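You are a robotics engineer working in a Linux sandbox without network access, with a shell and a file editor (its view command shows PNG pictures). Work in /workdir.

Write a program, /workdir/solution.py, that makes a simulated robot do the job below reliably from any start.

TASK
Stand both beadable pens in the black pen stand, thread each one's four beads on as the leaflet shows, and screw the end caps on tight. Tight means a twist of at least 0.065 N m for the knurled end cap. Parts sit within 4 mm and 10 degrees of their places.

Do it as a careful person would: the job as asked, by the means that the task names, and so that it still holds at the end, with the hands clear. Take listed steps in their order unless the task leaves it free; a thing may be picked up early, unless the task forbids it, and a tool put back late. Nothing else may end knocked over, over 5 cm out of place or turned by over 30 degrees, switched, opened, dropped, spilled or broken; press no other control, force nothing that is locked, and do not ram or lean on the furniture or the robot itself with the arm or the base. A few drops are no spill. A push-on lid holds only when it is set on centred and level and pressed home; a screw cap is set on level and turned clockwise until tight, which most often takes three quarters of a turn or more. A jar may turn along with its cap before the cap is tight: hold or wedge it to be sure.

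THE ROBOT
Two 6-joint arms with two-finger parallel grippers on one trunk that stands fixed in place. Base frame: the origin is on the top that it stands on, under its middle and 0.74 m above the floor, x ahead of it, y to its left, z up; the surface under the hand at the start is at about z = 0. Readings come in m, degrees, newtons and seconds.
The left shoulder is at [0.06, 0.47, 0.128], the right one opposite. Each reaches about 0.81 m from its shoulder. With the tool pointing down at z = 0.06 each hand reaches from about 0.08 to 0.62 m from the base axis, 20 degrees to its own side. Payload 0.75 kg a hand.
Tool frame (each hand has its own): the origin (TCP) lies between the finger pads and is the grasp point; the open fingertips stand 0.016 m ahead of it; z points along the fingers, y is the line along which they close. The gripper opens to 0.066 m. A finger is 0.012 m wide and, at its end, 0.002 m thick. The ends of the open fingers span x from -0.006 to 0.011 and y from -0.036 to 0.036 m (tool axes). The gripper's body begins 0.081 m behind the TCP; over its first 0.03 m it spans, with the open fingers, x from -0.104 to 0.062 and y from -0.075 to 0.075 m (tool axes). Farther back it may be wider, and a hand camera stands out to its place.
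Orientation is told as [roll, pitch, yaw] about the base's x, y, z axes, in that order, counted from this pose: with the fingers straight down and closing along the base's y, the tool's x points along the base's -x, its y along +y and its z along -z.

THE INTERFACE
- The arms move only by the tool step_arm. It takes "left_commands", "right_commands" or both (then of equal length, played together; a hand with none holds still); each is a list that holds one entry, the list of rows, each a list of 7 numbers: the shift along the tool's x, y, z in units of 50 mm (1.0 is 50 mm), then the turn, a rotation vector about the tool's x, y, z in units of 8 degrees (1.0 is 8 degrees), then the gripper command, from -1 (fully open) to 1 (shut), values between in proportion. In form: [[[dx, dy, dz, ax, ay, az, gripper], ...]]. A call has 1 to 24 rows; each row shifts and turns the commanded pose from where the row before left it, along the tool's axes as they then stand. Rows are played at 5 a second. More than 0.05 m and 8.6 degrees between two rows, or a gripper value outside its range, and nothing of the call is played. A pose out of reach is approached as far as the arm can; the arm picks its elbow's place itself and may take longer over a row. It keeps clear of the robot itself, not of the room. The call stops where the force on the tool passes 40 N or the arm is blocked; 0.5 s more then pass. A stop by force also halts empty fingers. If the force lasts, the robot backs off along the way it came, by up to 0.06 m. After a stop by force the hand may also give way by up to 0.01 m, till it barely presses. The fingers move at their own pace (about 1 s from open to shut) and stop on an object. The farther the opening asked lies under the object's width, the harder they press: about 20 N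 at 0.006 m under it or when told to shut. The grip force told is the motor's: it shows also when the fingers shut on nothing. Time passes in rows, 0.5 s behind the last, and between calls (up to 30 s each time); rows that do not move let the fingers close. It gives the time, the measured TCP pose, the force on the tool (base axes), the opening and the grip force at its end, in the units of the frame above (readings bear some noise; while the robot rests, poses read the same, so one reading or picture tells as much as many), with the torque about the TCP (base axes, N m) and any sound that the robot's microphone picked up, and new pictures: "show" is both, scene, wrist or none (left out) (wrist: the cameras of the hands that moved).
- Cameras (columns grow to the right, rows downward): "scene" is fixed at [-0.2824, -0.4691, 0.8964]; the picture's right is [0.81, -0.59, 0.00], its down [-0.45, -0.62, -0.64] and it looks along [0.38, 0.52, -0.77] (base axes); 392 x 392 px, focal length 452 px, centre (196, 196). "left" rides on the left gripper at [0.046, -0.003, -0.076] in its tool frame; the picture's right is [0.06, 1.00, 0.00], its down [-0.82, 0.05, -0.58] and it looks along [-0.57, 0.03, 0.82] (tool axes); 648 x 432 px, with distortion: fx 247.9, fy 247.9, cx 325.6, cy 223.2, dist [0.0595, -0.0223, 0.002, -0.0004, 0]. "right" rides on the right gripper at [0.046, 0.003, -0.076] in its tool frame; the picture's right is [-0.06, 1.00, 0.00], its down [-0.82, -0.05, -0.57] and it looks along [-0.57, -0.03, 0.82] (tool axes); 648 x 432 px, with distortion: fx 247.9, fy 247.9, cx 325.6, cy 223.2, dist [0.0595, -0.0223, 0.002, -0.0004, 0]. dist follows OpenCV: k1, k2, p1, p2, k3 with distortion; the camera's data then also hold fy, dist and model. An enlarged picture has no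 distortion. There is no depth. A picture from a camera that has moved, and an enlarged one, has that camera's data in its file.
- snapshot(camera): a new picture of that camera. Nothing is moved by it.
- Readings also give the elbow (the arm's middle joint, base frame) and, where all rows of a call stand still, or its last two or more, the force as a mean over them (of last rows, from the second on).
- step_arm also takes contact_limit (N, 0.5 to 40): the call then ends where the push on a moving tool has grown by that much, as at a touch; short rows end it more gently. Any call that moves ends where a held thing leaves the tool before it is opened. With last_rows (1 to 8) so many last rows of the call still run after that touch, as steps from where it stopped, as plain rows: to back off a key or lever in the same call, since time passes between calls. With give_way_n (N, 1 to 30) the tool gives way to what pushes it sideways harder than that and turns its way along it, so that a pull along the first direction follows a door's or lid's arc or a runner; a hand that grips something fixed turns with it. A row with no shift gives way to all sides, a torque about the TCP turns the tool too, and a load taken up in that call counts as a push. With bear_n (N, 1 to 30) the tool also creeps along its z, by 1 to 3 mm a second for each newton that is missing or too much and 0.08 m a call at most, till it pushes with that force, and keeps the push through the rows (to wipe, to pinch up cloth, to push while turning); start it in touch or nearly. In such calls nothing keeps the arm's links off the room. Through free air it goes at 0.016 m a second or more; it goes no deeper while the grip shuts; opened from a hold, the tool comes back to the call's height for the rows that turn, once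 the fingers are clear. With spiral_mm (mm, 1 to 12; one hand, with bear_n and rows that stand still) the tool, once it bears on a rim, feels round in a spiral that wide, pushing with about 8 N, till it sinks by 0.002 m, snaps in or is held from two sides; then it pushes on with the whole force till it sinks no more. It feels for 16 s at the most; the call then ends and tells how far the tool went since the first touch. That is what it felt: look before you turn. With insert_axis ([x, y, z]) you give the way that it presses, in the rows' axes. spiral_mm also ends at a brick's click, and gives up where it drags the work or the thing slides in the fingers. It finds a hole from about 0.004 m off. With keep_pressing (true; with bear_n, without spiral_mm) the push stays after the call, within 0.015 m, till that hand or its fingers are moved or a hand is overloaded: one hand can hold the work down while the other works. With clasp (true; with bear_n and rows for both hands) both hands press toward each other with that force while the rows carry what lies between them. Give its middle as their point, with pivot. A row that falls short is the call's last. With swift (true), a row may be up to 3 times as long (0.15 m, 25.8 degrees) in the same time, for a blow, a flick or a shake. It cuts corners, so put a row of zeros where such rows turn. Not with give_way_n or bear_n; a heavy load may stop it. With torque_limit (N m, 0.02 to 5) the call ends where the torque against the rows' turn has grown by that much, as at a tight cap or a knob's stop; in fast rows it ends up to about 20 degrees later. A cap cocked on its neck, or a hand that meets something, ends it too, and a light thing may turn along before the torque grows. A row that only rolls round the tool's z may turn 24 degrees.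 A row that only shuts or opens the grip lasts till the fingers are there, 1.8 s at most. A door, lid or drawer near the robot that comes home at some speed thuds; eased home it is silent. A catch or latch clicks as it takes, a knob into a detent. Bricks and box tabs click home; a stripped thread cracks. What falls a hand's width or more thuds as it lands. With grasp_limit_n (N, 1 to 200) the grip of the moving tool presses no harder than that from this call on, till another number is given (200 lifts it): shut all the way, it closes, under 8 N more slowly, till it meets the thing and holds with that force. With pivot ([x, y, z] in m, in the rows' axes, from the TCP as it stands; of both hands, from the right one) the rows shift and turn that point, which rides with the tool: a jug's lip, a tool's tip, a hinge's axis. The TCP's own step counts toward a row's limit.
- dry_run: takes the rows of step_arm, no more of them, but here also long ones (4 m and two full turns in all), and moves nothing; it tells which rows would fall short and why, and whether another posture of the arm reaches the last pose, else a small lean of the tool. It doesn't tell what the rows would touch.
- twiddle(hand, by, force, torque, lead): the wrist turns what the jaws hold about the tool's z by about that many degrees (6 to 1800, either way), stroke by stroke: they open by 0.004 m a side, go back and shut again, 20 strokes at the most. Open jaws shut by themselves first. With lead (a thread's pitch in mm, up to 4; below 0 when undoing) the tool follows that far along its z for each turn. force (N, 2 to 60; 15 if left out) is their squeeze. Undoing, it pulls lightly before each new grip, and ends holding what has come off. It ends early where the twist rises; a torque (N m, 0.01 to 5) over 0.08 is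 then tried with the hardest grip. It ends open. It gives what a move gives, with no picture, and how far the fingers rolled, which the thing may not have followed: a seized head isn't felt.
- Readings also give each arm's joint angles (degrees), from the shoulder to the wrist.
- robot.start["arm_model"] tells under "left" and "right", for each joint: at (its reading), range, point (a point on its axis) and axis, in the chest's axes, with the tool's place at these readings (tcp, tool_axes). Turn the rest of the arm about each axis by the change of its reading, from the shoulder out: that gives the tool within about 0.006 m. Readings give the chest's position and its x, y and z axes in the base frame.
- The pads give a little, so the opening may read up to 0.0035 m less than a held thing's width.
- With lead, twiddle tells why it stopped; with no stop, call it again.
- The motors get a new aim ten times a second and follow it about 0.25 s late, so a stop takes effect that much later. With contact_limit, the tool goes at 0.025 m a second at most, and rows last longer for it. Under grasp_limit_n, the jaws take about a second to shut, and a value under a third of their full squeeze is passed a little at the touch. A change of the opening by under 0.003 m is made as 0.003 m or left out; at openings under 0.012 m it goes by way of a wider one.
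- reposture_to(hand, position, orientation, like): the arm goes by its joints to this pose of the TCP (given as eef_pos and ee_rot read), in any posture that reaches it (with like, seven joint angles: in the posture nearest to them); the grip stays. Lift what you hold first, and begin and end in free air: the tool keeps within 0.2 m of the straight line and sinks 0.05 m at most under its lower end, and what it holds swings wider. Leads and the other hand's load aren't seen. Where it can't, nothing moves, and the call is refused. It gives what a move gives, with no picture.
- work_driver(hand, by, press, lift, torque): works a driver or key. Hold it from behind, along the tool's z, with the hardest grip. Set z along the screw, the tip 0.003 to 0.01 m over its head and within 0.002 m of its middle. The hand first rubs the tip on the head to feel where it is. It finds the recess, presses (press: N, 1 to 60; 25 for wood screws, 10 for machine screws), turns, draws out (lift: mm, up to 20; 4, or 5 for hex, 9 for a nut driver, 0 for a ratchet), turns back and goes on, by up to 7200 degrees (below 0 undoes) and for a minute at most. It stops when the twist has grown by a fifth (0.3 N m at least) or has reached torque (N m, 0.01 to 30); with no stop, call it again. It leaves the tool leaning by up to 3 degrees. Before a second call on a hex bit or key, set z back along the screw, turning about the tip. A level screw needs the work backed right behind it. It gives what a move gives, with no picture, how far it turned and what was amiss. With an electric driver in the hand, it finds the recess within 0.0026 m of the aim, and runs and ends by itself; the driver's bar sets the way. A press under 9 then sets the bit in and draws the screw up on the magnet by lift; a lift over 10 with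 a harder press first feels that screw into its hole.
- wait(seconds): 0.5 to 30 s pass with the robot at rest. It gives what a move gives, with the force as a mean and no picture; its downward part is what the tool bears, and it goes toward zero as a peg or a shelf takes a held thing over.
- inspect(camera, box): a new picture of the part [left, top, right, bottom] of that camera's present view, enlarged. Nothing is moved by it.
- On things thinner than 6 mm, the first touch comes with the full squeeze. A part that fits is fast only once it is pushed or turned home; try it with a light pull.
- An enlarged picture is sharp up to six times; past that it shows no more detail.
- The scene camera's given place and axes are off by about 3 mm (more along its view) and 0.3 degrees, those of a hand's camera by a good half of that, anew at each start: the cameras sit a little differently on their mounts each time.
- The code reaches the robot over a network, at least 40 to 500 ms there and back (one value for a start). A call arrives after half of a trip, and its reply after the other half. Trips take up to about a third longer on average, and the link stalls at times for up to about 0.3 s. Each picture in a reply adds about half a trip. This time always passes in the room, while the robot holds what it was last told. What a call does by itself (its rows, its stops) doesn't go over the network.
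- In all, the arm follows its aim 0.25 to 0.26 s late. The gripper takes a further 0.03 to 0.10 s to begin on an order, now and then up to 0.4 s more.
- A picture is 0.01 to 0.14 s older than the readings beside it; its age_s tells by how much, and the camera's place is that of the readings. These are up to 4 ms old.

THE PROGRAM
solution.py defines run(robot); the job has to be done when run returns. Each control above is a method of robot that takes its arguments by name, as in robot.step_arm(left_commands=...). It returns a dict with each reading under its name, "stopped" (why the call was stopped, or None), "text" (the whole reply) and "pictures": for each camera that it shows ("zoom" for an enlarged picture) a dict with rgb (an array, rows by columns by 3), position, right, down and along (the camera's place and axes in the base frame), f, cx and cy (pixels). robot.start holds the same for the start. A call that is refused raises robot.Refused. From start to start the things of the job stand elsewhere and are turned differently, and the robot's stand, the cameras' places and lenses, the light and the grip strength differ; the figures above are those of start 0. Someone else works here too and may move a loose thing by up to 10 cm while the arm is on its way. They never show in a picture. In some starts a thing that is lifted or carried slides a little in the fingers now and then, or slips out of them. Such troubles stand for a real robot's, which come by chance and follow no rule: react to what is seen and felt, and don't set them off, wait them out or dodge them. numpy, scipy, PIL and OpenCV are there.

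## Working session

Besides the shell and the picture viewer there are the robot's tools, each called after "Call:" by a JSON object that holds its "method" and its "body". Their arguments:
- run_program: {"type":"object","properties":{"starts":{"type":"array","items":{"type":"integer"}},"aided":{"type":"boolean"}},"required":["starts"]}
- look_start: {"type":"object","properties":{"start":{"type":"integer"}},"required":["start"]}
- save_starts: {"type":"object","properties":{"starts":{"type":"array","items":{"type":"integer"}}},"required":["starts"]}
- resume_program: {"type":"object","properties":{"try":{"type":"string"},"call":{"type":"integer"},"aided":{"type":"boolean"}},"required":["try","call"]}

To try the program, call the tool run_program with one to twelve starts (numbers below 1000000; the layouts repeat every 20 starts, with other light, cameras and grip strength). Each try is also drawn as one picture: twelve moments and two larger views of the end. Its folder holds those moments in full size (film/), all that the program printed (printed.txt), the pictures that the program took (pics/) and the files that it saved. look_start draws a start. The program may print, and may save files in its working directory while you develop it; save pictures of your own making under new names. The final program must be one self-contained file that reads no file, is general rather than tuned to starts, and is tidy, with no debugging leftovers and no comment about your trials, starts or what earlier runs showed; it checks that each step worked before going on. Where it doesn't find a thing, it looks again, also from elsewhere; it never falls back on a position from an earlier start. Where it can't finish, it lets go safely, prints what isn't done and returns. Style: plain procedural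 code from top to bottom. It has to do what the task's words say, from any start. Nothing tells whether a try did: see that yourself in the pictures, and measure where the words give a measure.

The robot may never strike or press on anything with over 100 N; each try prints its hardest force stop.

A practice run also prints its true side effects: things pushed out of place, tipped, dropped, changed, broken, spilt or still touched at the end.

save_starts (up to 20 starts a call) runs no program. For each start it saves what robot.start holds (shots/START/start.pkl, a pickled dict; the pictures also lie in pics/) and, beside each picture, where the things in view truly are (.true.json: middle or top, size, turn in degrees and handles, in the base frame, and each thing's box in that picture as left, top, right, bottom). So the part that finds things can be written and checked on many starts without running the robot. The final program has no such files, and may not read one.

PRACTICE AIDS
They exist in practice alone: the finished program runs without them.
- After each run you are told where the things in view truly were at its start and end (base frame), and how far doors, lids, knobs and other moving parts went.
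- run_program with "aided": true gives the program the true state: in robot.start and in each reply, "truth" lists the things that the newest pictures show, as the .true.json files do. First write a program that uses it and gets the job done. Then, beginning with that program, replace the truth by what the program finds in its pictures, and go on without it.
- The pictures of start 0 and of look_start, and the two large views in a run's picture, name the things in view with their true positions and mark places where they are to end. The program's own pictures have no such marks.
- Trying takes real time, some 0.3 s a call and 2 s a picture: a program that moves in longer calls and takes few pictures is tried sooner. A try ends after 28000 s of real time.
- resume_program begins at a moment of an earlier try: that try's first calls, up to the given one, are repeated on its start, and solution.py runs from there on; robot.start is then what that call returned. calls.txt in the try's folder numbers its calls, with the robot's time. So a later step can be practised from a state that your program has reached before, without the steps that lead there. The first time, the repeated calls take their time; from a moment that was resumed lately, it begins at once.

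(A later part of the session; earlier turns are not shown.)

```bash
cd /workdir && sed -n 900,1330p solution.py
```

```text
    found = find_mat(view, centre, extent)
    if not found:
        return
    pose, information = found
    errors = np.linalg.inv(information) + np.diag(np.r_[[0.6 * MM] * 3, [0.003] * 3] ** 2)
    world["sightings"].append({"view": view, "board": name, "pose": compose(inverse(view["camera"]), pose),
                               "weight": np.linalg.cholesky(np.linalg.inv(errors)).T})
    world["boards"].setdefault(name, levelled(pose))
    mat = project(view, spread(pose, table_grid([0, 0], (0.14, 0.12), 5 * MM, 6 * MM)))
    view["arm"]["greys"].append(np.median(sample(view["rgb"], mat)[in_sight(view, mat)], 0))
    solve_calibration(world)


def nearest_board(world, point):
    return min(world["boards"].items(), key=lambda item: norm(item[1][0] - point))


def follow_board(world, view, point):
    """Sets the pose of the board by a point anew, if the view shows it about where it was. Gives where the view shows
    the mat's spot under the point, or None."""
    name, board = nearest_board(world, point)
    pose, share, _ = fit([view], MAT, board, [4 * MM] * 3 + [0.02] * 3, 8 * MM)
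    if share < 0.6:
        return None
    world["boards"][name] = levelled(pose)
    return spread(pose, spread(inverse(board), point * [1, 1, 0]))


def check_board(robot, world, view, point):
    """Follows the board in a view of a point. One that ought to show there and doesn't is looked for from above."""
    arm, (name, board) = view["arm"], nearest_board(world, point)
    missing = follow_board(world, view, point) is None and norm((point - board[0])[:2]) < 0.13
    if missing and go_and_face(robot, world, arm, board[0], 0.44, lambda way, q: -4 * way[2]):
        found = find_mat(look(robot, arm), board[0], (0.3, 0.3))
        world["boards"][name] = levelled(found[0]) if found else board


def solve_calibration(world):
    """Sets the arms' errors and the boards' places so that all sightings agree."""
    arms, boards, doubt = world["arms"], world["boards"], np.tile(ARM_DOUBT, 2)
    for _ in range(4):
        errors = np.concatenate([arm["errors"] for arm in arms])
        rows, misses = [np.eye(30, 30 + 3 * len(boards)) / doubt[:, None]], [errors / doubt]
        for sighting in world["sightings"]:
            arm, name = sighting["view"]["arm"], sighting["board"]
            tool, pivots, axes = links(arm, sighting["view"]["q"])
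            seen = compose(compose(tool, arm["camera"]), sighting["pose"])
            axes = np.vstack([axes, np.eye(3), tool[1].T])
            sweeps = np.cross(axes, seen[0] - np.vstack([pivots, [pivots[0]] * 3, [tool[0]] * 3]))
            row, first = np.zeros((6, rows[0].shape[1])), 15 * (arm is arms[1])
            row[:, first:first + 15] = np.insert(np.c_[sweeps, axes], 6, np.eye(3, 6), 0).T
            row[[0, 1, 5], 30 + 3 * list(boards).index(name) + np.arange(3)] = -1
            miss = sighting["weight"] @ change_between(boards[name], seen)
            trust = (1 + miss @ miss / 16) ** -0.25
            rows.append(trust * sighting["weight"] @ row)
            misses.append(trust * miss)
        step = -np.linalg.lstsq(np.vstack(rows), np.concatenate(misses), rcond=1e-12)[0]
        for arm, values in zip(arms, (errors + step[:30]).reshape(2, 15)):
            arm.update(errors=values, offset=values[:6], base=changed(arm["drawn"]["base"], values[6:12]),
                       camera=compose((np.zeros(3), turn(values[12:])), arm["mount"]))
        for name, (x, y, yaw) in zip(list(boards), step[30:].reshape(-1, 3)):
            boards[name] = changed(boards[name], np.array([x, y, 0, 0, 0, yaw]))


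def find_leaflet(world, views):
    centre, yaws = workplace(world) + X * 0.25, rad(np.arange(-30, 31, 2))
    guess, score = find_rectangle(views, (0.06, 0.42), 0, centre, (0.36, 0.3), yaws, open_side=True)
    if score > 0.12:
        guess = shifted(guess, guess[1] @ X * -0.03)
        world["leaflet"] = fit(views, LEAFLET, guess, [0.01, 0.02, MM, 0.003, 0.003, 0.05], 12 * MM)[0]


def view_board(robot, world, arm, name, distance):
    """Sights a board from a posture unlike those that this arm has sighted from."""
    taken = [sighting["view"]["q"] for sighting in world["sightings"] if sighting["view"]["arm"] is arm] + [arm["q"]]
    board = world["boards"][name]

    def dislike(way, q):
        return -norm((taken - q) * [2, 1.5, 1.5, 1.5, 1.5, 0.5]).min()

    if go_and_face(robot, world, arm, board[0], distance, dislike):
        view = look(robot, arm, board[0], 0.16)
        sight_mat(world, view, name, board[0], (0.12, 0.12))
        return [view]
    return []


def calibrate(robot, world):
    """Finds the boards and the leaflet and sets both arms right; gives the views taken, or None if it failed."""
    views = []
    for arm in world["arms"]:
        employ(robot, world, arm)
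        for x, y in ((0.2, 0.19), (0.12, 0.12), (0.28, 0.26), (0.12, 0.26), (0.28, 0.12)):
            centre = np.array([x, y * arm["side"], 0])
            if go_and_face(robot, world, arm, centre, 0.44, lambda way, q: -4 * way[2]):
                fingers = sight_fingers(arm, [look(robot, arm, spread(tool_pose(arm), Z * 0.012), 0.028)])
                views.append(look(robot, arm))
                if fingers:
                    sight_mat(world, views[-1], arm["name"], centre, (0.36, 0.34))
            if arm["name"] in world["boards"]:
                break
        else:
            return None
    find_leaflet(world, views)
    for arm, other in (world["arms"][::-1], world["arms"]):
        employ(robot, world, arm)
        for name, distance in [(arm["name"], 0.4)] * 2 + [(other["name"], 0.4)] * 2 + [(arm["name"], 0.3)] * 3:
            views += view_board(robot, world, arm, name, distance)
    views = [placed(view) for view in views]
    find_leaflet(world, views)
    counts = [sum(sighting["view"]["arm"] is arm for sighting in world["sightings"]) for arm in world["arms"]]
    return views if world["leaflet"] and min(counts) >= 4 else None


# Finding things. Colours are given as their shares of red, green and blue.

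COLOURS = [("red", 0.65, 0.17), ("green", 0.24, 0.5), ("blue", 0.18, 0.27), ("purple", 0.36, 0.2),
           ("yellow", 0.51, 0.38), ("white", 0.34, 0.34), ("white", 0.42, 0.34), ("pink", 0.46, 0.245),
           ("teal", 0.17, 0.43)]
METALS = {("spacer", "yellow"): "gold", ("spacer", "white"): "silver", ("cap", "yellow"): "cap",
          ("cap", "white"): "cap"}
FORMS = {"red": "round", "green": "round", "blue": "round", "purple": "round", "yellow": "faceted", "white": "faceted",
         "gold": "spacer", "silver": "spacer", "cap": "cap"}
LEAST_MATCH = {"round": 52, "faceted": 75, "spacer": 52, "cap": 56}
HALF_HEIGHT = {"round": 8 * MM, "faceted": 7 * MM, "spacer": 4 * MM, "cap": 7 * MM}
BARREL, BARREL_TOP, ROD_TIP, PEN_POINT = 18 * MM, 33 * MM, 96 * MM, -40 * MM


def colour_shares(arm, rgb):
    balanced = (rgb + 1.0) / np.median(arm["greys"], 0)
    return balanced / balanced.sum(-1, keepdims=True)


def colour_index(arm, rgb):
    return norm(colour_shares(arm, rgb)[..., None, :] - np.array([[r, g, 1 - r - g] for _, r, g in COLOURS])).argmin(-1)


def colour_within(view, corners):
    """The name of the most vivid colour that shows on a convex solid; glare and holes are paler."""
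    patch = patch_of(view, corners.mean(0))
    inside = np.zeros(patch["seen"].shape, np.uint8)
    blot(patch, inside, corners, 0)
    rgb = patch["rgb"][(inside > 0) & patch["seen"]]
    if len(rgb) < 20:
        return None
    paleness = colour_shares(view["arm"], rgb + 9).min(1)
    return COLOURS[colour_index(view["arm"], rgb[paleness <= np.percentile(paleness, 15)].mean(0))][0]


def on_near_end(view, pose, form, radii):
    """The pixels of circles on the end of a part that faces the camera."""
    height = np.sign((view["camera"][0] - pose[0]) @ pose[1][:, 2]) * HALF_HEIGHT[form] / MM
    return project(view, spread(pose, np.array([ring(radius, height, 16) for radius in radii])))


def name_of(view, form, pose):
    """The name of the part of this form that shows at a pose; None if no such part has that colour."""
    colour = colour_within(view, spread(pose, 0.9 * SHAPES[form][0]["corners"]))
    name = METALS.get((form, colour), colour)
    return name if FORMS.get(name) == form else None


def stack_height(pen):
    return BARREL_TOP + sum(2 * HALF_HEIGHT[part["form"]] for part in pen["stack"])


def shape_of(thing):
    if thing["form"] != "pen":
        return SHAPES[thing["form"]]
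    shape, height = SHAPES["pen"][:2], BARREL_TOP
    for part in thing["stack"]:
        body = SHAPES[part["form"]][0]
        if part["form"] == "faceted":
            body = lathe([(0.96 * r, h) for r, h in FACETED], (5.2,))
        shape = shape + [lifted(body, height + HALF_HEIGHT[part["form"]])]
        height += 2 * HALF_HEIGHT[part["form"]]
    if height < ROD_TIP:
        shape = shape + [lathe([(2, height / MM), (2, 95), (1, 96)])]
    return shape + ([] if thing["sunk"] else PEN_FOOT)


def lowest(thing, R):
    """How far the thing, so turned, reaches below its origin."""
    return -min((part["corners"] @ R[2]).min() for part in shape_of(thing))


def settled(world, view, part, pose):
    """The pose moved along the line of sight to where the part rests on what is under it."""
    eye = view["camera"][0]
    point = pose[0]
    for _ in range(2):
        height = floor_under(world, point) + lowest(part, pose[1])
        point = eye + (pose[0] - eye) * (height - eye[2]) / (pose[0][2] - eye[2])
    return point, pose[1]


def roundness(image, seen):
    """How much a picture of the table, in cells of 1 mm, looks like the outline of a part round each cell."""
    ways, steps = edge_ways(image, 16) * seen, np.arange(-10, 11)
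    offsets, support = steps + 1j * steps[:, None], []
    for quarter in range(4):
        radial = np.exp(2j * np.angle(offsets))
        arcs = radial * (np.abs(np.abs(offsets) - 7.5) < 2.5) * np.maximum((radial * 1j ** quarter).real, 0) ** 2
        arcs /= np.abs(arcs).sum()
        support.append(cv2.filter2D(ways.real, -1, arcs.real) + cv2.filter2D(ways.imag, -1, arcs.imag))
    return cv2.GaussianBlur(np.sort(support, 0)[:2].mean(0) * seen, (0, 0), 1)


def past_boxes(view, boxes):
    """The view with these boxes marked as hiding."""
    hidden = view["hidden"].copy()
    for middle, R, half, rounding in boxes:
        corners = spread((middle, R), np.vstack([rectangle(2000, 2000, z) for z in (-1000, 1000)]) * half)
        if ((corners - view["camera"][0]) @ view["camera"][1][:, 2]).max() > 0.05:
            blot(view, hidden, corners, 0.8 * rounding)
    return {**view, "hidden": hidden}


def spots_in(world, view, centre):
    """The places round a centre, on the table or on top of the stand and the blocks, where a part may lie."""
    image, spots = cv2.GaussianBlur(view["rgb"].astype(np.float32), (0, 0), 0.7), []
    view = past_boxes(view, fixtures(world) + [box for pen in world["pens"] for box in boxes_of(pen)])
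    for level, covered in ((0.011, past_boxes(view, floors(world)[3:])), (0.056, view)):
        grid = table_grid(centre, (0.44, 0.44), MM, level)
        pixels = project(view, grid)
        scores = roundness(sample(image, pixels), in_sight(covered, pixels))
        peaks = (scores == cv2.dilate(scores, np.ones((15, 15)))) & (scores > 0.12)
        spots += [(score, spot) for score, spot in zip(scores[peaks], grid[peaks])
                  if abs(floor_under(world, spot) - level) < 0.02]
    return [spot for _, spot in sorted(spots, key=lambda spot: -spot[0])]


def forms_left(world):
    """The forms of the parts that are not on a pen yet."""
    placed = [part["name"] for pen in world["pens"] for part in pen["stack"] if part["name"] != "cap"]
    return sorted({form for name, form in FORMS.items() if name not in placed})


def axis_odds(form):
    """Parts mostly lie on an end, and never nearly so; caps lie on an end or on their side, and seldom lean."""
    usual = (AXES[:, 2] > 0.999) | (AXES[:, 2] < 0.01) & (form == "cap")
    return np.where(usual, 8, np.where(AXES[:, 2] > np.cos(rad(20)), -25, -13 * (form == "cap")))


def lacks_bore(view, pose):
    """Whether the end of what looks like a spacer faces the camera and is plain where its bore should show."""
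    inside, outside = np.log(sample(view["rgb"], on_near_end(view, pose, "spacer", (2.4, 4.4))) + 10.0)
    return abs(unit(view["camera"][0] - pose[0]) @ pose[1][:, 2]) > 0.5 and norm(inside - outside).mean() < 0.3


def weigh(view, point, forms):
    """For each form that has its colour at a point: how well it matches with each axis, and the poses of those."""
    patch, weighed = patch_of(view, point), {}
    for form in forms if patch["seen"].mean() > 0.6 else []:
        scores, poses = match_shape(patch, form, AXES)
        scores += axis_odds(form) - LEAST_MATCH[form]
        best = poses[scores.argmax()]
        if name_of(view, form, best):
            weighed[form] = scores - 25 * (form == "spacer" and lacks_bore(view, best)), poses
    return weighed


def survey(robot, world, centre, lean, least=-8):
    """Looks at the table round a centre, from the side that lean points to, and notes the parts that are new and match
    at least so well. Gives the view of the whole, or None."""
    arm = employ(robot, world, nearer_arm(world, centre))
    if not go_and_face(robot, world, arm, centre, 0.32, lambda way, q: 4 * norm(way - unit(Z + lean))):
        return None
    whole = look(robot, arm, centre, 0.16)
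    for spot in spots_in(world, whole, centre)[:12]:
        if all(norm(part["pose"][0] - spot) > 13 * MM for part in world["parts"]):
            view = look(robot, arm, spot, 0.02)
            weighed = weigh(view, spot, forms_left(world))
            found = [(scores.max(), form, poses[scores.argmax()]) for form, (scores, poses) in weighed.items()]
            score, form, pose = max(found, key=lambda option: option[0], default=(-99, None, None))
            if score > least:
                part = {"name": name_of(view, form, pose), "form": form, "sure": False, "places": []}
                world["parts"].append({**part, "pose": settled(world, view, part, pose)})
    check_board(robot, world, whole, centre)
    return whole


def shows_hole(view, pose, form):
    middle, round_it = np.median(sample(view["rgb"], on_near_end(view, pose, form, (1.2, 4.6))), (1, 2))
    return middle < 0.55 * round_it


def examine(robot, world, part):
    """Looks at a part from near by, from as many sides as it takes to be sure of its name and its axis. Spacers and
    caps look alike, and of a cap an end has to show."""
    arm = employ(robot, world, nearer_arm(world, part["pose"][0]))
    totals, ways, mouth, misses = {}, [], np.zeros(3), 0

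    def dislike(way, q):
        repeating = sum(3 * max(1 - norm(way - other) / 0.6, 0) for other in ways)
        return 4 * (1 - abs(way @ part["pose"][1][:, 2])) + repeating

    while len(ways) < 6 and misses < 2 and go_and_face(robot, world, arm, part["pose"][0], 0.16, dislike):
        view = look(robot, arm, part["pose"][0], 0.02)
        ways.append(unit(view["camera"][0] - part["pose"][0]))
        weighed = weigh(view, part["pose"][0], [part["form"]] if part["places"] else forms_left(world))
        if all(scores.max() < -5 for scores, _ in weighed.values()):
            misses += 1
            continue
        totals = {form: scores + (totals[form] - axis_odds(form) if form in totals else 0)
                  for form, (scores, _) in weighed.items()}
        form = max(totals, key=lambda form: totals[form].max())
        best = totals[form].argmax()
        point, R = fit([view], SHAPES[form], weighed[form][1][best], [2 * MM] * 3 + [0.03] * 3, 0.8 * MM)[0]
        name = name_of(view, form, (point, R))
        if not name:
            continue
        R = R if best else turn_between(R[:, 2], Z) @ R
        if abs(ways[-1] @ R[:, 2]) > 0.22:
            mouth += ways[-1] * (1 if shows_hole(view, (point, R), form) else -1)
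        part.update(name=name, form=form, pose=(point, R @ DOWN if form == "cap" and mouth @ R[:, 2] > 0 else R))
        rivals = [totals[other] for other in totals if other != form]
        rivals.append(totals[form][np.abs(AXES @ AXES[best]) < np.cos(rad(30))])
        wanted = min((6 - len(ways)) / 3, 1)
        end_shows = abs(mouth @ R[:, 2]) > 0.2 + 0.25 * wanted
        plain = form in ("round", "faceted") or len(ways) > 1 and (form == "spacer" or end_shows)
        if plain and totals[form][best] - max(rival.max() for rival in rivals) > 10 * wanted:
            part["sure"] = True
            check_board(robot, world, look(robot, arm), point)
            return
    forget(world, part)


def forget(world, part):
    world["parts"] = [other for other in world["parts"] if other is not part]


def search_points(world, near):
    """Places to survey, and from which side: round a point, the boards, the whole table, then from other sides."""
    grid = [np.array([x, y, 0]) for x in (0.05, 0.2, 0.35) for y in np.arange(-0.45, 0.46, 0.18)]
    grid += [np.array([0.5, y, 0]) for y in (-0.45, -0.3, 0.3, 0.45)]
    boards = [board[0] + X * 0.02 for board in world["boards"].values()]
    points = [near * [1, 1, 0]]
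    for group in (boards, grid):
        points += sorted(group, key=lambda point: norm(point - near))
    leans = [-0.35 * X, 0.35 * Y, -0.35 * Y, 0.3 * X]
    return [(point, leans[(k + side) % 4])
            for side, some in enumerate((points[:9], points, points)) for k, point in enumerate(some)]


def locate(robot, world, name, near):
    """The loose part of that name that is nearest to a point, after as much looking as it takes; or None. Metal that
    mirrors the table shows faintly, so the longer it takes, the fainter a likeness is followed up."""
    for count, place in enumerate([None, *search_points(world, near)]):
        if place:
            survey(robot, world, *place, -8 if FORMS[name] == "round" else max(-7 - 2 * count, -16))
        alike = [part for part in world["parts"] if (part["form"] == "round") == (FORMS[name] == "round")]
        alike = [part for part in alike if part["name"] == name or part["form"] != "round"]
        for part in sorted(alike, key=lambda part: (part["name"] != name, norm(part["pose"][0] - near))):
            if not part["sure"]:
                examine(robot, world, part)
            if part["sure"] and part["name"] == name:
                return part
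    return None


def sight_part(view, part, pose, least=0.9):
    """The part's exact pose near an expected one; None if it isn't there. In the fingers it may have turned, but it
    stays between them, and other colours show through its hole. A cap's mirroring side tells little about its axis."""
    axis, is_cap, held = pose[1][:, 2], part["form"] == "cap", part is view["arm"]["load"]
    axes = AXES[AXES[:, 2] > np.cos(rad(25 if held else 1))] @ turn_between(Z, axis).T
    scores, poses = match_shape(patch_of(view, pose[0]), part["form"], axes, view["tool"][1][:, 1] * held)
    guess = poses[(scores - (0.8 if is_cap else 0.1) * angle_between(axes, axis)).argmax()]
    doubt = [2 * MM] * 3 + [rad(3.5 if held and not is_cap else 1)] * 3
    found, share, _ = fit([view], shape_of(part), guess, doubt, 0.8 * MM)
    there = scores.max() / LEAST_MATCH[part["form"]] + share > least
    return found if there and (held or name_of(view, part["form"], found) == part["name"]) else None


def pen_points(pose, low=0.0, high=ROD_TIP):
    return spread(pose, np.outer([low, high], Z))


def sight_pen(views, pen, pose, lean):
    """The pen's exact pose near an expected one that may lean wrong by so many degrees, with the share of its edges
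    that was found."""
    leans = [turn(rad([a, b, 0])) for a in range(-12, 13, 3) for b in range(-12, 13, 3) if np.hypot(a, b) <= lean]
    guesses = [holding(Z * BARREL, spread(pose, Z * BARREL), pose[1] @ R) for R in leans]
    doubt = [1.5 * MM] * 3 + [rad(1.5 + lean / 6)] * 3
    found = seek(views, shape_of(pen), guesses, (7, 7, 2) if pen["sunk"] else (5, 5, 5), doubt)
    return found


def sight_stand(world, views, guess):
    """Sets the stand's pose if it shows near a guess; tells whether it does."""
    guesses = [compose(guess, level_pose(0, 0, 0, rad(yaw))) for yaw in np.arange(-4.5, 5, 1.5)]
    pose, share = seek(views, STAND, guesses, (7, 7, 0), [2 * MM, 2 * MM, MM, 0.003, 0.003, 0.02])
    if share > 0.45:
        world["stand"] = levelled(pose)
        for pen in world["pens"]:
            if pen["seated"]:
                pen["pose"] = seat_of(world, pen)
    return share > 0.45


def find_stand(world, views, centre, extent):
    guess, score = find_rectangle(views, (0.056, 0.14), 0.048, centre, extent, rad(np.arange(-60, 61, 3)))
    return score > 0.4 and sight_stand(world, views, guess)


def seat_of(world, pen):
    return compose(world["stand"], (np.array([0, pen["hole"], 0.048]), np.eye(3)))


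def refind_stand(robot, world, arm):
    """Looks for the stand anew, from three sides."""
    centre, views = world["stand"][0] if world["stand"] else workplace(world), []
    for lean in (-0.3 * X, 0.3 * Y, -0.3 * Y):
        if go_and_face(robot, world, arm, centre + Z * 0.15, 0.22, lambda way, q: 4 * norm(way - unit(Z + lean))):
            views.append(past_load(look(robot, arm)))
    return bool(views) and find_stand(world, views, centre, (0.3, 0.3))


def holes(world):
    """The poses of a pen that stands in one of the holes."""
    blocks = [compose(board, level_pose(0.058, 0, 0.05, 0)) for board in world["boards"].values()]
    return blocks + [seat_of(world, pen) for pen in world["pens"]]


def pen_views(robot, world, arm, middle, radius, count):
    """Slanting views of all that is within a radius of a point, each from another side."""
    views = []

    def dislike(way, q):
        return 4 * way[2] + sum(3 * max(1 - norm(way - unit(view["camera"][0] - middle)) / 0.9, 0) for view in views)
```

```bash
cd /workdir && sed -n 1330,1750p solution.py
```

```text
    while len(views) < count and go_and_face(robot, world, arm, middle, 0.12 + radius, dislike):
        views.append(past_load(look(robot, arm, middle, radius)))
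    return views


def colour_mask(view, name):
    """1 where the view shows patches of that colour."""
    index = colour_index(view["arm"], cv2.GaussianBlur(view["rgb"].astype(np.float32), (0, 0), 1))
    mask = np.array([colour == name for colour, _, _ in COLOURS])[index] & (view["hidden"] == 0)
    return cv2.morphologyEx(mask.astype(np.uint8), cv2.MORPH_OPEN, np.ones((3, 3)))


def pen_guesses(world, views, pen, point):
    """The poses that a pen near a point may have, going by where the views show its colour: in a hole, or either way
    along that streak. Each comes with whether it is in a hole."""
    cells = (np.mgrid[-22:23, -22:23, :35].reshape(3, -1).T * 3 * MM + point * [1, 1, 0]).reshape(45, -1, 3)
    masks = [cv2.dilate(colour_mask(view, pen["name"]), np.ones((5, 5))) for view in views]
    votes = sum(sample(mask, project(view, cells)) for view, mask in zip(views, masks))
    counts = [np.sum(votes >= least) for least in (3, 2)]
    if not views or counts[1] < 40:
        return []
    cells = cells[votes >= (3 if counts[0] >= 40 else 2)]
    cells = cells[norm(cells - np.median(cells, 0)) < 0.05]
    middle = cells.mean(0)
    axis = np.linalg.svd(cells - middle, full_matrices=False)[2][0]
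    guesses = [(hole, True) for hole in holes(world) if norm(spread(hole, Z * BARREL) - middle) < 0.02]
    for way in [axis, -axis] + [Z] * bool(middle[2] > 0.05):
        top = np.percentile((cells - middle) @ way, 99)
        guesses.append(((middle + way * (top - BARREL_TOP), turn_between(Z, way)), False))
    return guesses


def examine_pen(robot, world, arm, pen, point):
    """Looks for the pen round a point, from three sides, and sets its pose; tells whether it is there."""
    hole = min(holes(world), key=lambda hole: norm((hole[0] - point)[:2]))
    pen["pose"] = hole if norm((hole[0] - point)[:2]) < 0.035 else level_pose(*point[:2], floor_under(world, point), 0)
    views = pen_views(robot, world, employ(robot, world, arm), spread(pen["pose"], Z * 0.035), 0.1, 3)
    pen.update(pose=None, seated=False, sure=False)
    for guess, sunk in pen_guesses(world, views, pen, point):
        pen["sunk"] = sunk
        pose, share = sight_pen(views, pen, guess, 0 if sunk else 12)
        if share > 0.45 and not sunk:
            rolled = [compose(pose, level_pose(0, 0, 0, roll)) for roll in rad(np.arange(0, 90, 10))]
            fits = [fit(views, shape_of(pen), other, [MM] * 3 + [0.05] * 3, 1.2 * MM)[:2] for other in rolled]
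            pose, share = max(fits, key=lambda option: option[1])
        if share > 0.55:
            pen.update(pose=pose, sure=True, seated=sunk and norm(pose[0] - seat_of(world, pen)[0]) < 0.01)
            body = stacked(boxes_of(pen))
            world["parts"] = [part for part in world["parts"] if gaps(np.r_[part["pose"][0], 0][None], body).min() > 0]
            break
    return pen["sure"]


def pen_spots(world, view, pen):
    """The places on the table where a view shows patches that have the pen's colour and about its size."""
    mask = colour_mask(past_boxes(view, fixtures(world)), pen["name"])
    _, _, sizes, middles = cv2.connectedComponentsWithStats(cv2.morphologyEx(mask, cv2.MORPH_CLOSE, np.ones((11, 11))))
    eye, R = view["camera"]
    rays = np.c_[(middles[1:] - view["centre"]) / view["f"], np.ones(len(middles) - 1)] @ R.T
    spots = eye + rays * (0.02 - eye[2]) / np.minimum(rays[:, 2:], -0.1)
    areas = sizes[1:, 4] * (norm(spots - eye) / view["f"] / MM) ** 2
    return [spots[k] for k in np.argsort(-areas) if 90 < areas[k] < 1600][:2]


def locate_pen(robot, world, pen, near):
    """The pen, after as much looking as it takes; or None."""
    if pen["sure"] or examine_pen(robot, world, nearer_arm(world, near), pen, near):
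        return pen
    for place in search_points(world, near):
        view = survey(robot, world, *place)
        for spot in pen_spots(world, view, pen) if view else []:
            if examine_pen(robot, world, nearer_arm(world, spot), pen, spot):
                return pen
    return None


# Taking things and setting them down. The fingers always close level and, where they can, across the thing's axis.
# A held thing's lean is the tool's pitch at which its axis would stand upright.

HOLDS = {"round": (3, 0, 10), "faceted": (3, 0, 11), "spacer": (3, 0, 14), "cap": (3, 0, 11), "pen": (3, 0, 8)}
WIDTHS = {"round": (0.012, 0.0183), "faceted": (0.011, 0.0185), "spacer": (0.004, 0.0154), "cap": (0.01, 0.015),
          "pen": (0.008, 0.0125)}
TOPPLING = {"round": 22, "faceted": 28, "spacer": 40, "cap": 36}  # let go at a greater tilt, a part falls onto its side
SQUEEZE = 15
PITCHES = np.arange(-50, 41, 10)
YAWS = np.arange(0, 360, 15)


def middle_of(thing, pose):
    return spread(pose, Z * BARREL * (thing["form"] == "pen"))


def right_way_up(thing, in_hand):
    """Beads go on either way up, so their axis is taken to point toward the wrist."""
    flip = thing["form"] not in ("cap", "pen") and in_hand[1][:, 2] @ [-0.2, 0, 1] > 0
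    return in_hand[0], in_hand[1] @ DOWN if flip else in_hand[1]


def lean_and_skew(in_hand):
    axis = in_hand[1][:, 2]
    return deg(np.arctan2(axis[0], -axis[2])), deg(np.arcsin(min(abs(axis[1]), 1)))


def tilt_cost(thing, tilt):
    """How much work is left with a thing that is set down at this tilt."""
    if thing["form"] == "pen":
        return abs(tilt - 90) / 5
    off_end = tilt if thing["form"] == "cap" else min(tilt, 180 - tilt)
    return off_end / 20 if off_end < TOPPLING[thing["form"]] else 3 + abs(tilt - 90) / 30


def approach(thing, pose):
    """The poses by which the tool comes to a thing; to a standing pen it comes from above its rod."""
    back = shifted(pose, pose[1][:, 2] * -0.035)
    stands = thing["form"] == "pen" and thing["pose"] is not None and thing["pose"][1][2, 2] > 0.9
    return [shifted(back, Z * 0.065)] * bool(stands) + [back, shifted(pose, pose[1][:, 2] * -0.012), pose]


def setbacks(thing, arm, R):
    """How often this arm, turned about like this, has failed with the thing."""
    return sum(name == arm["name"] and norm(turn_of(R @ other.T)) < rad(22) for name, other in thing["failures"])


def fitting_in(world, arm, thing, pose, boxes):
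    """How awkward it is to open and shut the fingers round a thing, with the pose and the opening that it takes.
    A finger that catches one of a board's pins would drag the board along."""
    best = np.inf, pose, None
    for extra, opening in ((0, 0.032), (0.6, 0.025)):
        widths = opening, 0.022, WIDTHS[thing["form"]][1]
        balls = np.unique(np.vstack([hand_balls(width) for width in widths]), axis=0)
        for higher in (0, 1.5, 3.5):
            at = shifted(pose, Z * higher * MM)
            room = gaps(moved_balls(at, balls), stacked(pins(world))).min()
            cost = extra + higher / 4 + 4 * max(1 - room / 0.005, 0) ** 2
            if cost < best[0]:
                cost += trouble(arm, [shifted(at, Z * 0.04), *approach(thing, at)], balls, boxes)
                best = min(best, (cost, at, opening), key=lambda option: option[0])
    return best


def choose_grasp(world, thing, pen):
    """The easiest way to take a thing and get on with it: how awkward it is, and the arm, its pose and the opening."""
    form, axis, options = thing["form"], thing["pose"][1][:, 2], []
    for arm in world["arms"]:
        for yaw in YAWS + deg(np.arctan2(axis[1], axis[0])):
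            for pitch in PITCHES:
                pose = holding(np.multiply(HOLDS[form], MM), middle_of(thing, thing["pose"]), tool_turn(yaw, pitch))
                in_hand = right_way_up(thing, compose(inverse(pose), thing["pose"]))
                lean, skew = lean_and_skew(in_hand)
                if form == "pen" and (skew > 18 or 12 < lean < 38 or abs(lean) > 120):
                    continue
                left = np.cos(rad(skew)) * np.cos(rad(lean - np.clip(lean, -45, 40)))
                detour = 4 + (0 if form == "pen" else tilt_cost(thing, deg(np.arccos(left))))
                cost = strain(arm, joints_for(arm, pose)) + (pitch / 45) ** 2 + min(skew, 30) / 20 + 0.2 * arm["parked"]
                cost += setbacks(thing, arm, pose[1]) + 4 * (18 < skew < 72 and form != "round")
                options.append((cost + (0 if can_mount(thing, in_hand) else detour), cost, detour, arm, pose, in_hand))
    best, boxes, onward = (np.inf, None), obstacles(world, thing), {}
    for least, cost, detour, arm, pose, in_hand in sorted(options, key=lambda option: option[0]):
        if least >= best[0]:
            break
        key = arm["name"], *np.round(in_hand[1][:, 0 if form == "pen" else 2:].ravel() * 20)
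        if key not in onward:
            onward[key] = choose_mounting(world, arm, thing, in_hand, pen)[0]
        cost += min(onward[key], detour)
        if cost < best[0]:
            awkward, pose, opening = fitting_in(world, arm, thing, pose, boxes)
            best = min(best, (cost + awkward, (arm, pose, opening)), key=lambda option: option[0])
    return best


def sight_thing(robot, arm, thing, pose):
    """The exact pose of a pen or part near an expected one, from where the hand is; None if it isn't there."""
    if thing["form"] != "pen":
        return sight_part(look(robot, arm, pose[0], 0.02), thing, pose)
    held = thing is arm["load"]
    view = look(robot, arm, pen_points(pose, PEN_POINT, 0.05 if held else ROD_TIP), 0.016)
    for slid in (0, -0.01, 0.01) if held else (0,):
        found, share = sight_pen([view], thing, shifted(pose, pose[1][:, 2] * slid), 12 if held else 0)
        if share > 0.5:
            return found
    return None


def holds(arm):
    narrowest, widest = WIDTHS[arm["load"]["form"]] if arm["load"] else (0, 0)
    return narrowest < arm["width"] < widest


def sight_load(robot, arm):
    """Sets how the load lies in the fingers; tells whether it was seen there. One picture tells little about depth
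    and about small turns of a part, so these count by half."""
    load = arm["load"]
    found = sight_thing(robot, arm, load, compose(tool_pose(arm), load["in_hand"])) if holds(arm) else None
    if found:
        point, R = right_way_up(load, compose(inverse(tool_pose(arm)), found))
        ray, before = unit(middle_of(load, (point, R)) - arm["camera"][0]), load["in_hand"][1][:, 2]
        if load["form"] != "pen" and angle_between(R[:, 2], before) < 10:
            R = turn_between(R[:, 2], unit(R[:, 2] + before)) @ R
        load["in_hand"] = point - 0.5 * ray * ((point - load["in_hand"][0]) @ ray), R
    return found is not None


def from_pins(world, point):
    """The gap between a bead at a point and the nearest pin."""
    return gaps(np.r_[point, 9 * MM][None], stacked(pins(world))).min()


def lifts_alone(robot, world, arm, thing):
    """Lifts the gripped thing a little, and tells whether the board stayed down. If it didn't, as when one of its
    pins is caught, the hand goes down again."""
    point = thing["pose"][0]
    if not thing["snags"] and from_pins(world, point) > 6 * MM:
        return True
    start, before = tool_pose(arm), follow_board(world, look(robot, arm), point)
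    slide(robot, arm, shifted(start, Z * 0.022))
    after = follow_board({"boards": dict(world["boards"])}, look(robot, arm), point)
    if (not thing["snags"]) if before is None else (after is not None and after[2] < before[2] + 2.5 * MM):
        return True
    thing["snags"].append(point)
    slide(robot, arm, start)
    return False


def pick(robot, world, thing, arm, pose, opening, comes_off=lifts_alone):
    """Takes a thing with the tool at a pose, and lifts it; tells whether it did."""
    fix_aim(robot, arm)
    set_opening(robot, arm, opening)
    found = not travel(robot, world, arm, approach(thing, pose)[0]) and sight_thing(robot, arm, thing, thing["pose"])
    if not found:
        return False
    shift = middle_of(thing, found) - middle_of(thing, thing["pose"])
    shift[2] = np.clip(shift[2], -0.5 * MM, 3 * MM)
    *_, near, pose = approach(thing, shifted(pose, shift))
    thing["pose"], hold = found, np.multiply(HOLDS[thing["form"]], MM)
    stopped = move_through(robot, arm, approach(thing, pose)[1:-1])
    if not stopped:
        trim(robot, arm, hold, spread(near, hold), 2 * MM, 3 * MM)
        error = trim(robot, arm, hold, spread(pose, hold), 1.2 * MM, 1.2 * MM)
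        stopped = norm(error) > 3.5 * MM
    if not stopped:
        set_opening(robot, arm, 0.0, grasp_limit_n=SQUEEZE)
    (point, R), (narrowest, widest) = compose(inverse(tool_pose(arm)), found), WIDTHS[thing["form"]]
    if stopped or not narrowest < arm["width"] < widest or not comes_off(robot, world, arm, thing):
        withdraw(robot, arm, thing, opening)
        return False
    if lean_and_skew((point, R))[1] < 30 and thing["form"] != "round":
        R = turn_between(R[:, 2], unit(R[:, 2] * [1, 0, 1])) @ R
    point = point - Y * middle_of(thing, (point, R))[1]
    thing.update(in_hand=right_way_up(thing, (point, R)), pose=None, sunk=False)
    arm["load"] = thing
    rise(robot, arm, pose[0][2] + (0.06 if thing["form"] == "pen" else 0.04))
    sight_load(robot, arm)
    return True


def rise(robot, arm, height):
    """Lifts the tool straight up to a height."""
    pose = tool_pose(arm)
    return slide(robot, arm, shifted(pose, Z * max(height - pose[0][2], 0)))


def move_through(robot, arm, poses):
    for pose in poses:
        stopped = slide(robot, arm, pose)
        if stopped:
            return stopped
    return None


def withdraw(robot, arm, thing, opening):
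    """Opens the fingers and draws them back the way they came."""
    arm["load"] = None
    set_opening(robot, arm, opening)
    move_through(robot, arm, approach(thing, tool_pose(arm))[-3::-1])


def free_spots(world, arm, pen):
    """Level, free places that this arm and the one by the pen both reach, with how poor each is, best first."""
    spots = table_grid(workplace(world), (0.32, 0.68), 0.02, 0).reshape(-1, 3)
    spots[:, 2] = floor_under(world, spots)
    size = 70 if arm["load"]["form"] == "pen" else 18
    level = np.all([floor_under(world, spots + step) == spots[:, 2] for step in ring(size, 0, 12)], 0)
    level &= spots[:, 2] < 0.02
    boxes, balls = obstacles(world), np.c_[spots + Z * 0.01, 0 * spots[:, 0]]
    room = gaps(balls, boxes)[:, 1 + len(world["boards"]):].min(1) - size * MM
    costs = np.where(level & (room > 0.005), 1.5 * np.maximum(1 - room / 0.04, 0) + 0.4 * (spots[:, 2] == 0), np.inf)
    costs += 20 * np.maximum(0.1 - gaps(balls, stacked(fixtures(world))).min(1), 0)
    costs += 2 * norm(spots - tool_pose(arm)[0])
    for hand in (arm, nearer_arm(world, seat_of(world, pen)[0])):
        costs += (np.maximum(np.abs(norm((spots - hand["base"][0])[:, :2]) - 0.39) - 0.11, 0) / 0.06) ** 2
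    chosen = []
    for k in np.argsort(costs):
        if len(chosen) < 8 and costs[k] < np.inf and all(norm(spots[k] - spot) > 0.05 for _, spot in chosen):
            tried = sum(norm(spots[k] - other) < 0.04 for other in arm["load"]["places"])
            chosen.append((costs[k] + 2 * tried, spots[k]))
    return chosen


def placing_on(world, arm, spot, pen):
    """The best way to put the load on a spot: how awkward it is, the tool's pose and the opening."""
    thing, options = arm["load"], []
    in_hand, outward = thing["in_hand"], unit((spot - nearer_arm(world, seat_of(world, pen)[0])["base"][0]) * [1, 1, 0])
    pitches = [*PITCHES, np.clip(lean_and_skew(in_hand)[0], -50, 40)]
    for R in (tool_turn(yaw, pitch) for yaw in YAWS for pitch in pitches):
        turned = R @ in_hand[1]
        cost = tilt_cost(thing, angle_between(turned[:, 2], Z)) + 2 * abs(turned[:, 2] @ outward) + 0.5 * (1 + R[2, 2])
        target = (spot + Z * (lowest(thing, turned) + 0.8 * MM)) - (middle_of(thing, (0, turned)) * [1, 1, 0])
        options.append((cost, holding(in_hand[0], target, R)))
    best, boxes = (np.inf, None, None), obstacles(world)
    for cost, pose in sorted(options, key=lambda option: option[0]):
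        if cost < best[0] and cost + strain(arm, joints_for(arm, pose)) < best[0]:
            awkward, pose, opening = fitting_in(world, arm, thing, pose, boxes)
            best = min(best, (cost + awkward, pose, opening), key=lambda option: option[0])
    return best


def set_down(robot, world, arm, pen):
    """Puts the load on a free spot, where and as it is easiest to take next time; tells whether it did."""
    thing, options = arm["load"], []
    for poor, spot in free_spots(world, arm, pen):
        awkward, pose, opening = placing_on(world, arm, spot, pen)
        if pose:
            onward = choose_grasp(world, {**thing, "pose": compose(pose, thing["in_hand"])}, pen)[0]
            options.append((poor + awkward + min(onward, 20), pose, opening))
    for _, pose, opening in sorted(options, key=lambda option: option[0])[:3]:
        if holds(arm) and not travel(robot, world, arm, shifted(pose, Z * 0.03)) and holds(arm):
            hold = thing["in_hand"][0]
            slide(robot, arm, shifted(pose, Z * 0.01))
            trim(robot, arm, hold, spread(pose, hold), 3 * MM, 1.2 * MM)
            thing["pose"] = compose(tool_pose(arm), thing["in_hand"])
            thing["places"].append(thing["pose"][0])
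            withdraw(robot, arm, thing, opening)
            return True
    return False


# Freeing a part that is stuck on one of a board's pins. One hand holds the board down, and the other pulls. Its
# fingers close about in line with the pin, so that the part can't tip out of them.

FINGER_END = np.array([3, 0, 17]) * MM
PRESS = 25


def pressings(world, arm, point):
    """The poses in which an arm's shut fingers can hold the board down beside a point, each with how awkward it is and
    the arm's balls. The nearer the board's middle they bear, the less does a pull at that point tip it."""
    board = inverse(nearest_board(world, point)[1])
    boxes, balls, options = obstacles(world), hand_balls(0), []
    for step in np.vstack([ring(radius, 0, 12) for radius in (35, 50, 70)]):
        spot = point * [1, 1, 0] + step + Z * 6 * MM
        beyond, tipping = ((np.abs(spread(board, at)[:2]) - [0.09, 0.08]).max() for at in (spot, spot + 1.25 * step))
        for R in [tool_turn(yaw, pitch) for yaw in YAWS for pitch in (-55, -40, 40, 55)] * bool(beyond < -0.015):
            pose = holding(FINGER_END, spot, R)
            if R[:, 2] @ unit(step) < -0.2:
                poses = [drawn_back(pose), shifted(pose, Z * 8 * MM)]
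                cost = 50 * max(tipping, 0) + trouble(arm, poses, balls, boxes)
                options += [(cost, pose, arm_balls(arm, joints_for(arm, pose), balls))] * bool(cost < np.inf)
    return sorted(options, key=lambda option: option[0])


def drawn_back(pose):
    return shifted(pose, Z * 0.01 - 0.04 * pose[1][:, 2])


def choose_pull(world, part):
    """The arm that pulls, with its pose and its opening, and the arm that holds the board, with its pose; or None."""
    point, boxes, best = part["pose"][0], obstacles(world, part), (np.inf, None)
    x, y, _ = min((pin[0] - point for pin in pins(world)), key=norm)
    yaws = deg(np.arctan2(y, x)) + np.array([-112.5, -67.5, 67.5, 112.5])
    for arm, helper in (world["arms"], world["arms"][::-1]):
        presses = pressings(world, helper, point)
        for pitch, R in [(pitch, tool_turn(yaw, pitch)) for yaw in yaws for pitch in (0, -15, 15, -30, 30)]:
            awkward, pose, opening = fitting_in(world, arm, part, holding(np.array([3, 0, 10]) * MM, point, R), boxes)
            awkward += (pitch / 45) ** 2 + setbacks(part, arm, R)
            swept = np.vstack([arm_balls(arm, joints_for(arm, at), hand_balls(0.032))
                               for at in (pose, approach(part, pose)[0], shifted(pose, Z * 0.04))])
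            for cost, press, balls in presses:
                if awkward + cost >= best[0]:
                    break
                room = (norm(swept[:, None, :3] - balls[:, :3]) - swept[:, None, 3] - balls[:, 3]).min()
                cost += awkward + 100 * max(0.03 - room, 0)
                if room > 0.012 and cost < best[0]:
                    best = cost, (arm, pose, opening, helper, press)
    return best[1]


def pulls_free(robot, world, arm, part):
    """Grips hard and pulls more and more; tells whether the part came off. If it didn't, the hand goes down again."""
    set_opening(robot, arm, 0.0, grasp_limit_n=200)
    start = tool_pose(arm)
    for height in range(15, 61, 5):
        stopped = drive(robot, arm, [joints_for(arm, shifted(start, Z * height * MM))], 1.5 * MM)
        if stopped or arm["width"] < WIDTHS[part["form"]][0] or push_on(arm) < -PRESS:
            break
        if tool_pose(arm)[0][2] > start[0][2] + 0.02 and push_on(arm) > -6:
            return True
    part["snags"].append(start[0])
    if arm["width"] > WIDTHS[part["form"]][0]:
        slide(robot, arm, start)
    return False


def pull_off(robot, world, part, arm, pose, opening, helper, press):
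    """Takes a stuck part with one arm while the helper holds its board down; tells whether it did."""
    fix_aim(robot, employ(robot, world, helper))
    set_opening(robot, helper, 0.0)
    if travel(robot, world, helper, drawn_back(press)):
        return False
    for depth in range(-8, 30, 4):
        if slide(robot, helper, shifted(press, -Z * depth * MM)) or push_on(helper) > PRESS:
            break
    arm["parked"] = False
    taken = push_on(helper) > PRESS / 2 and pick(robot, world, part, arm, pose, opening, pulls_free)
    slide(robot, helper, drawn_back(press))
    employ(robot, world, arm)
    return taken


def seems_stuck(world, thing):
    """Whether a thing by a pin has taken the board along, or is a large bead that is neither on the pin nor off it."""
```

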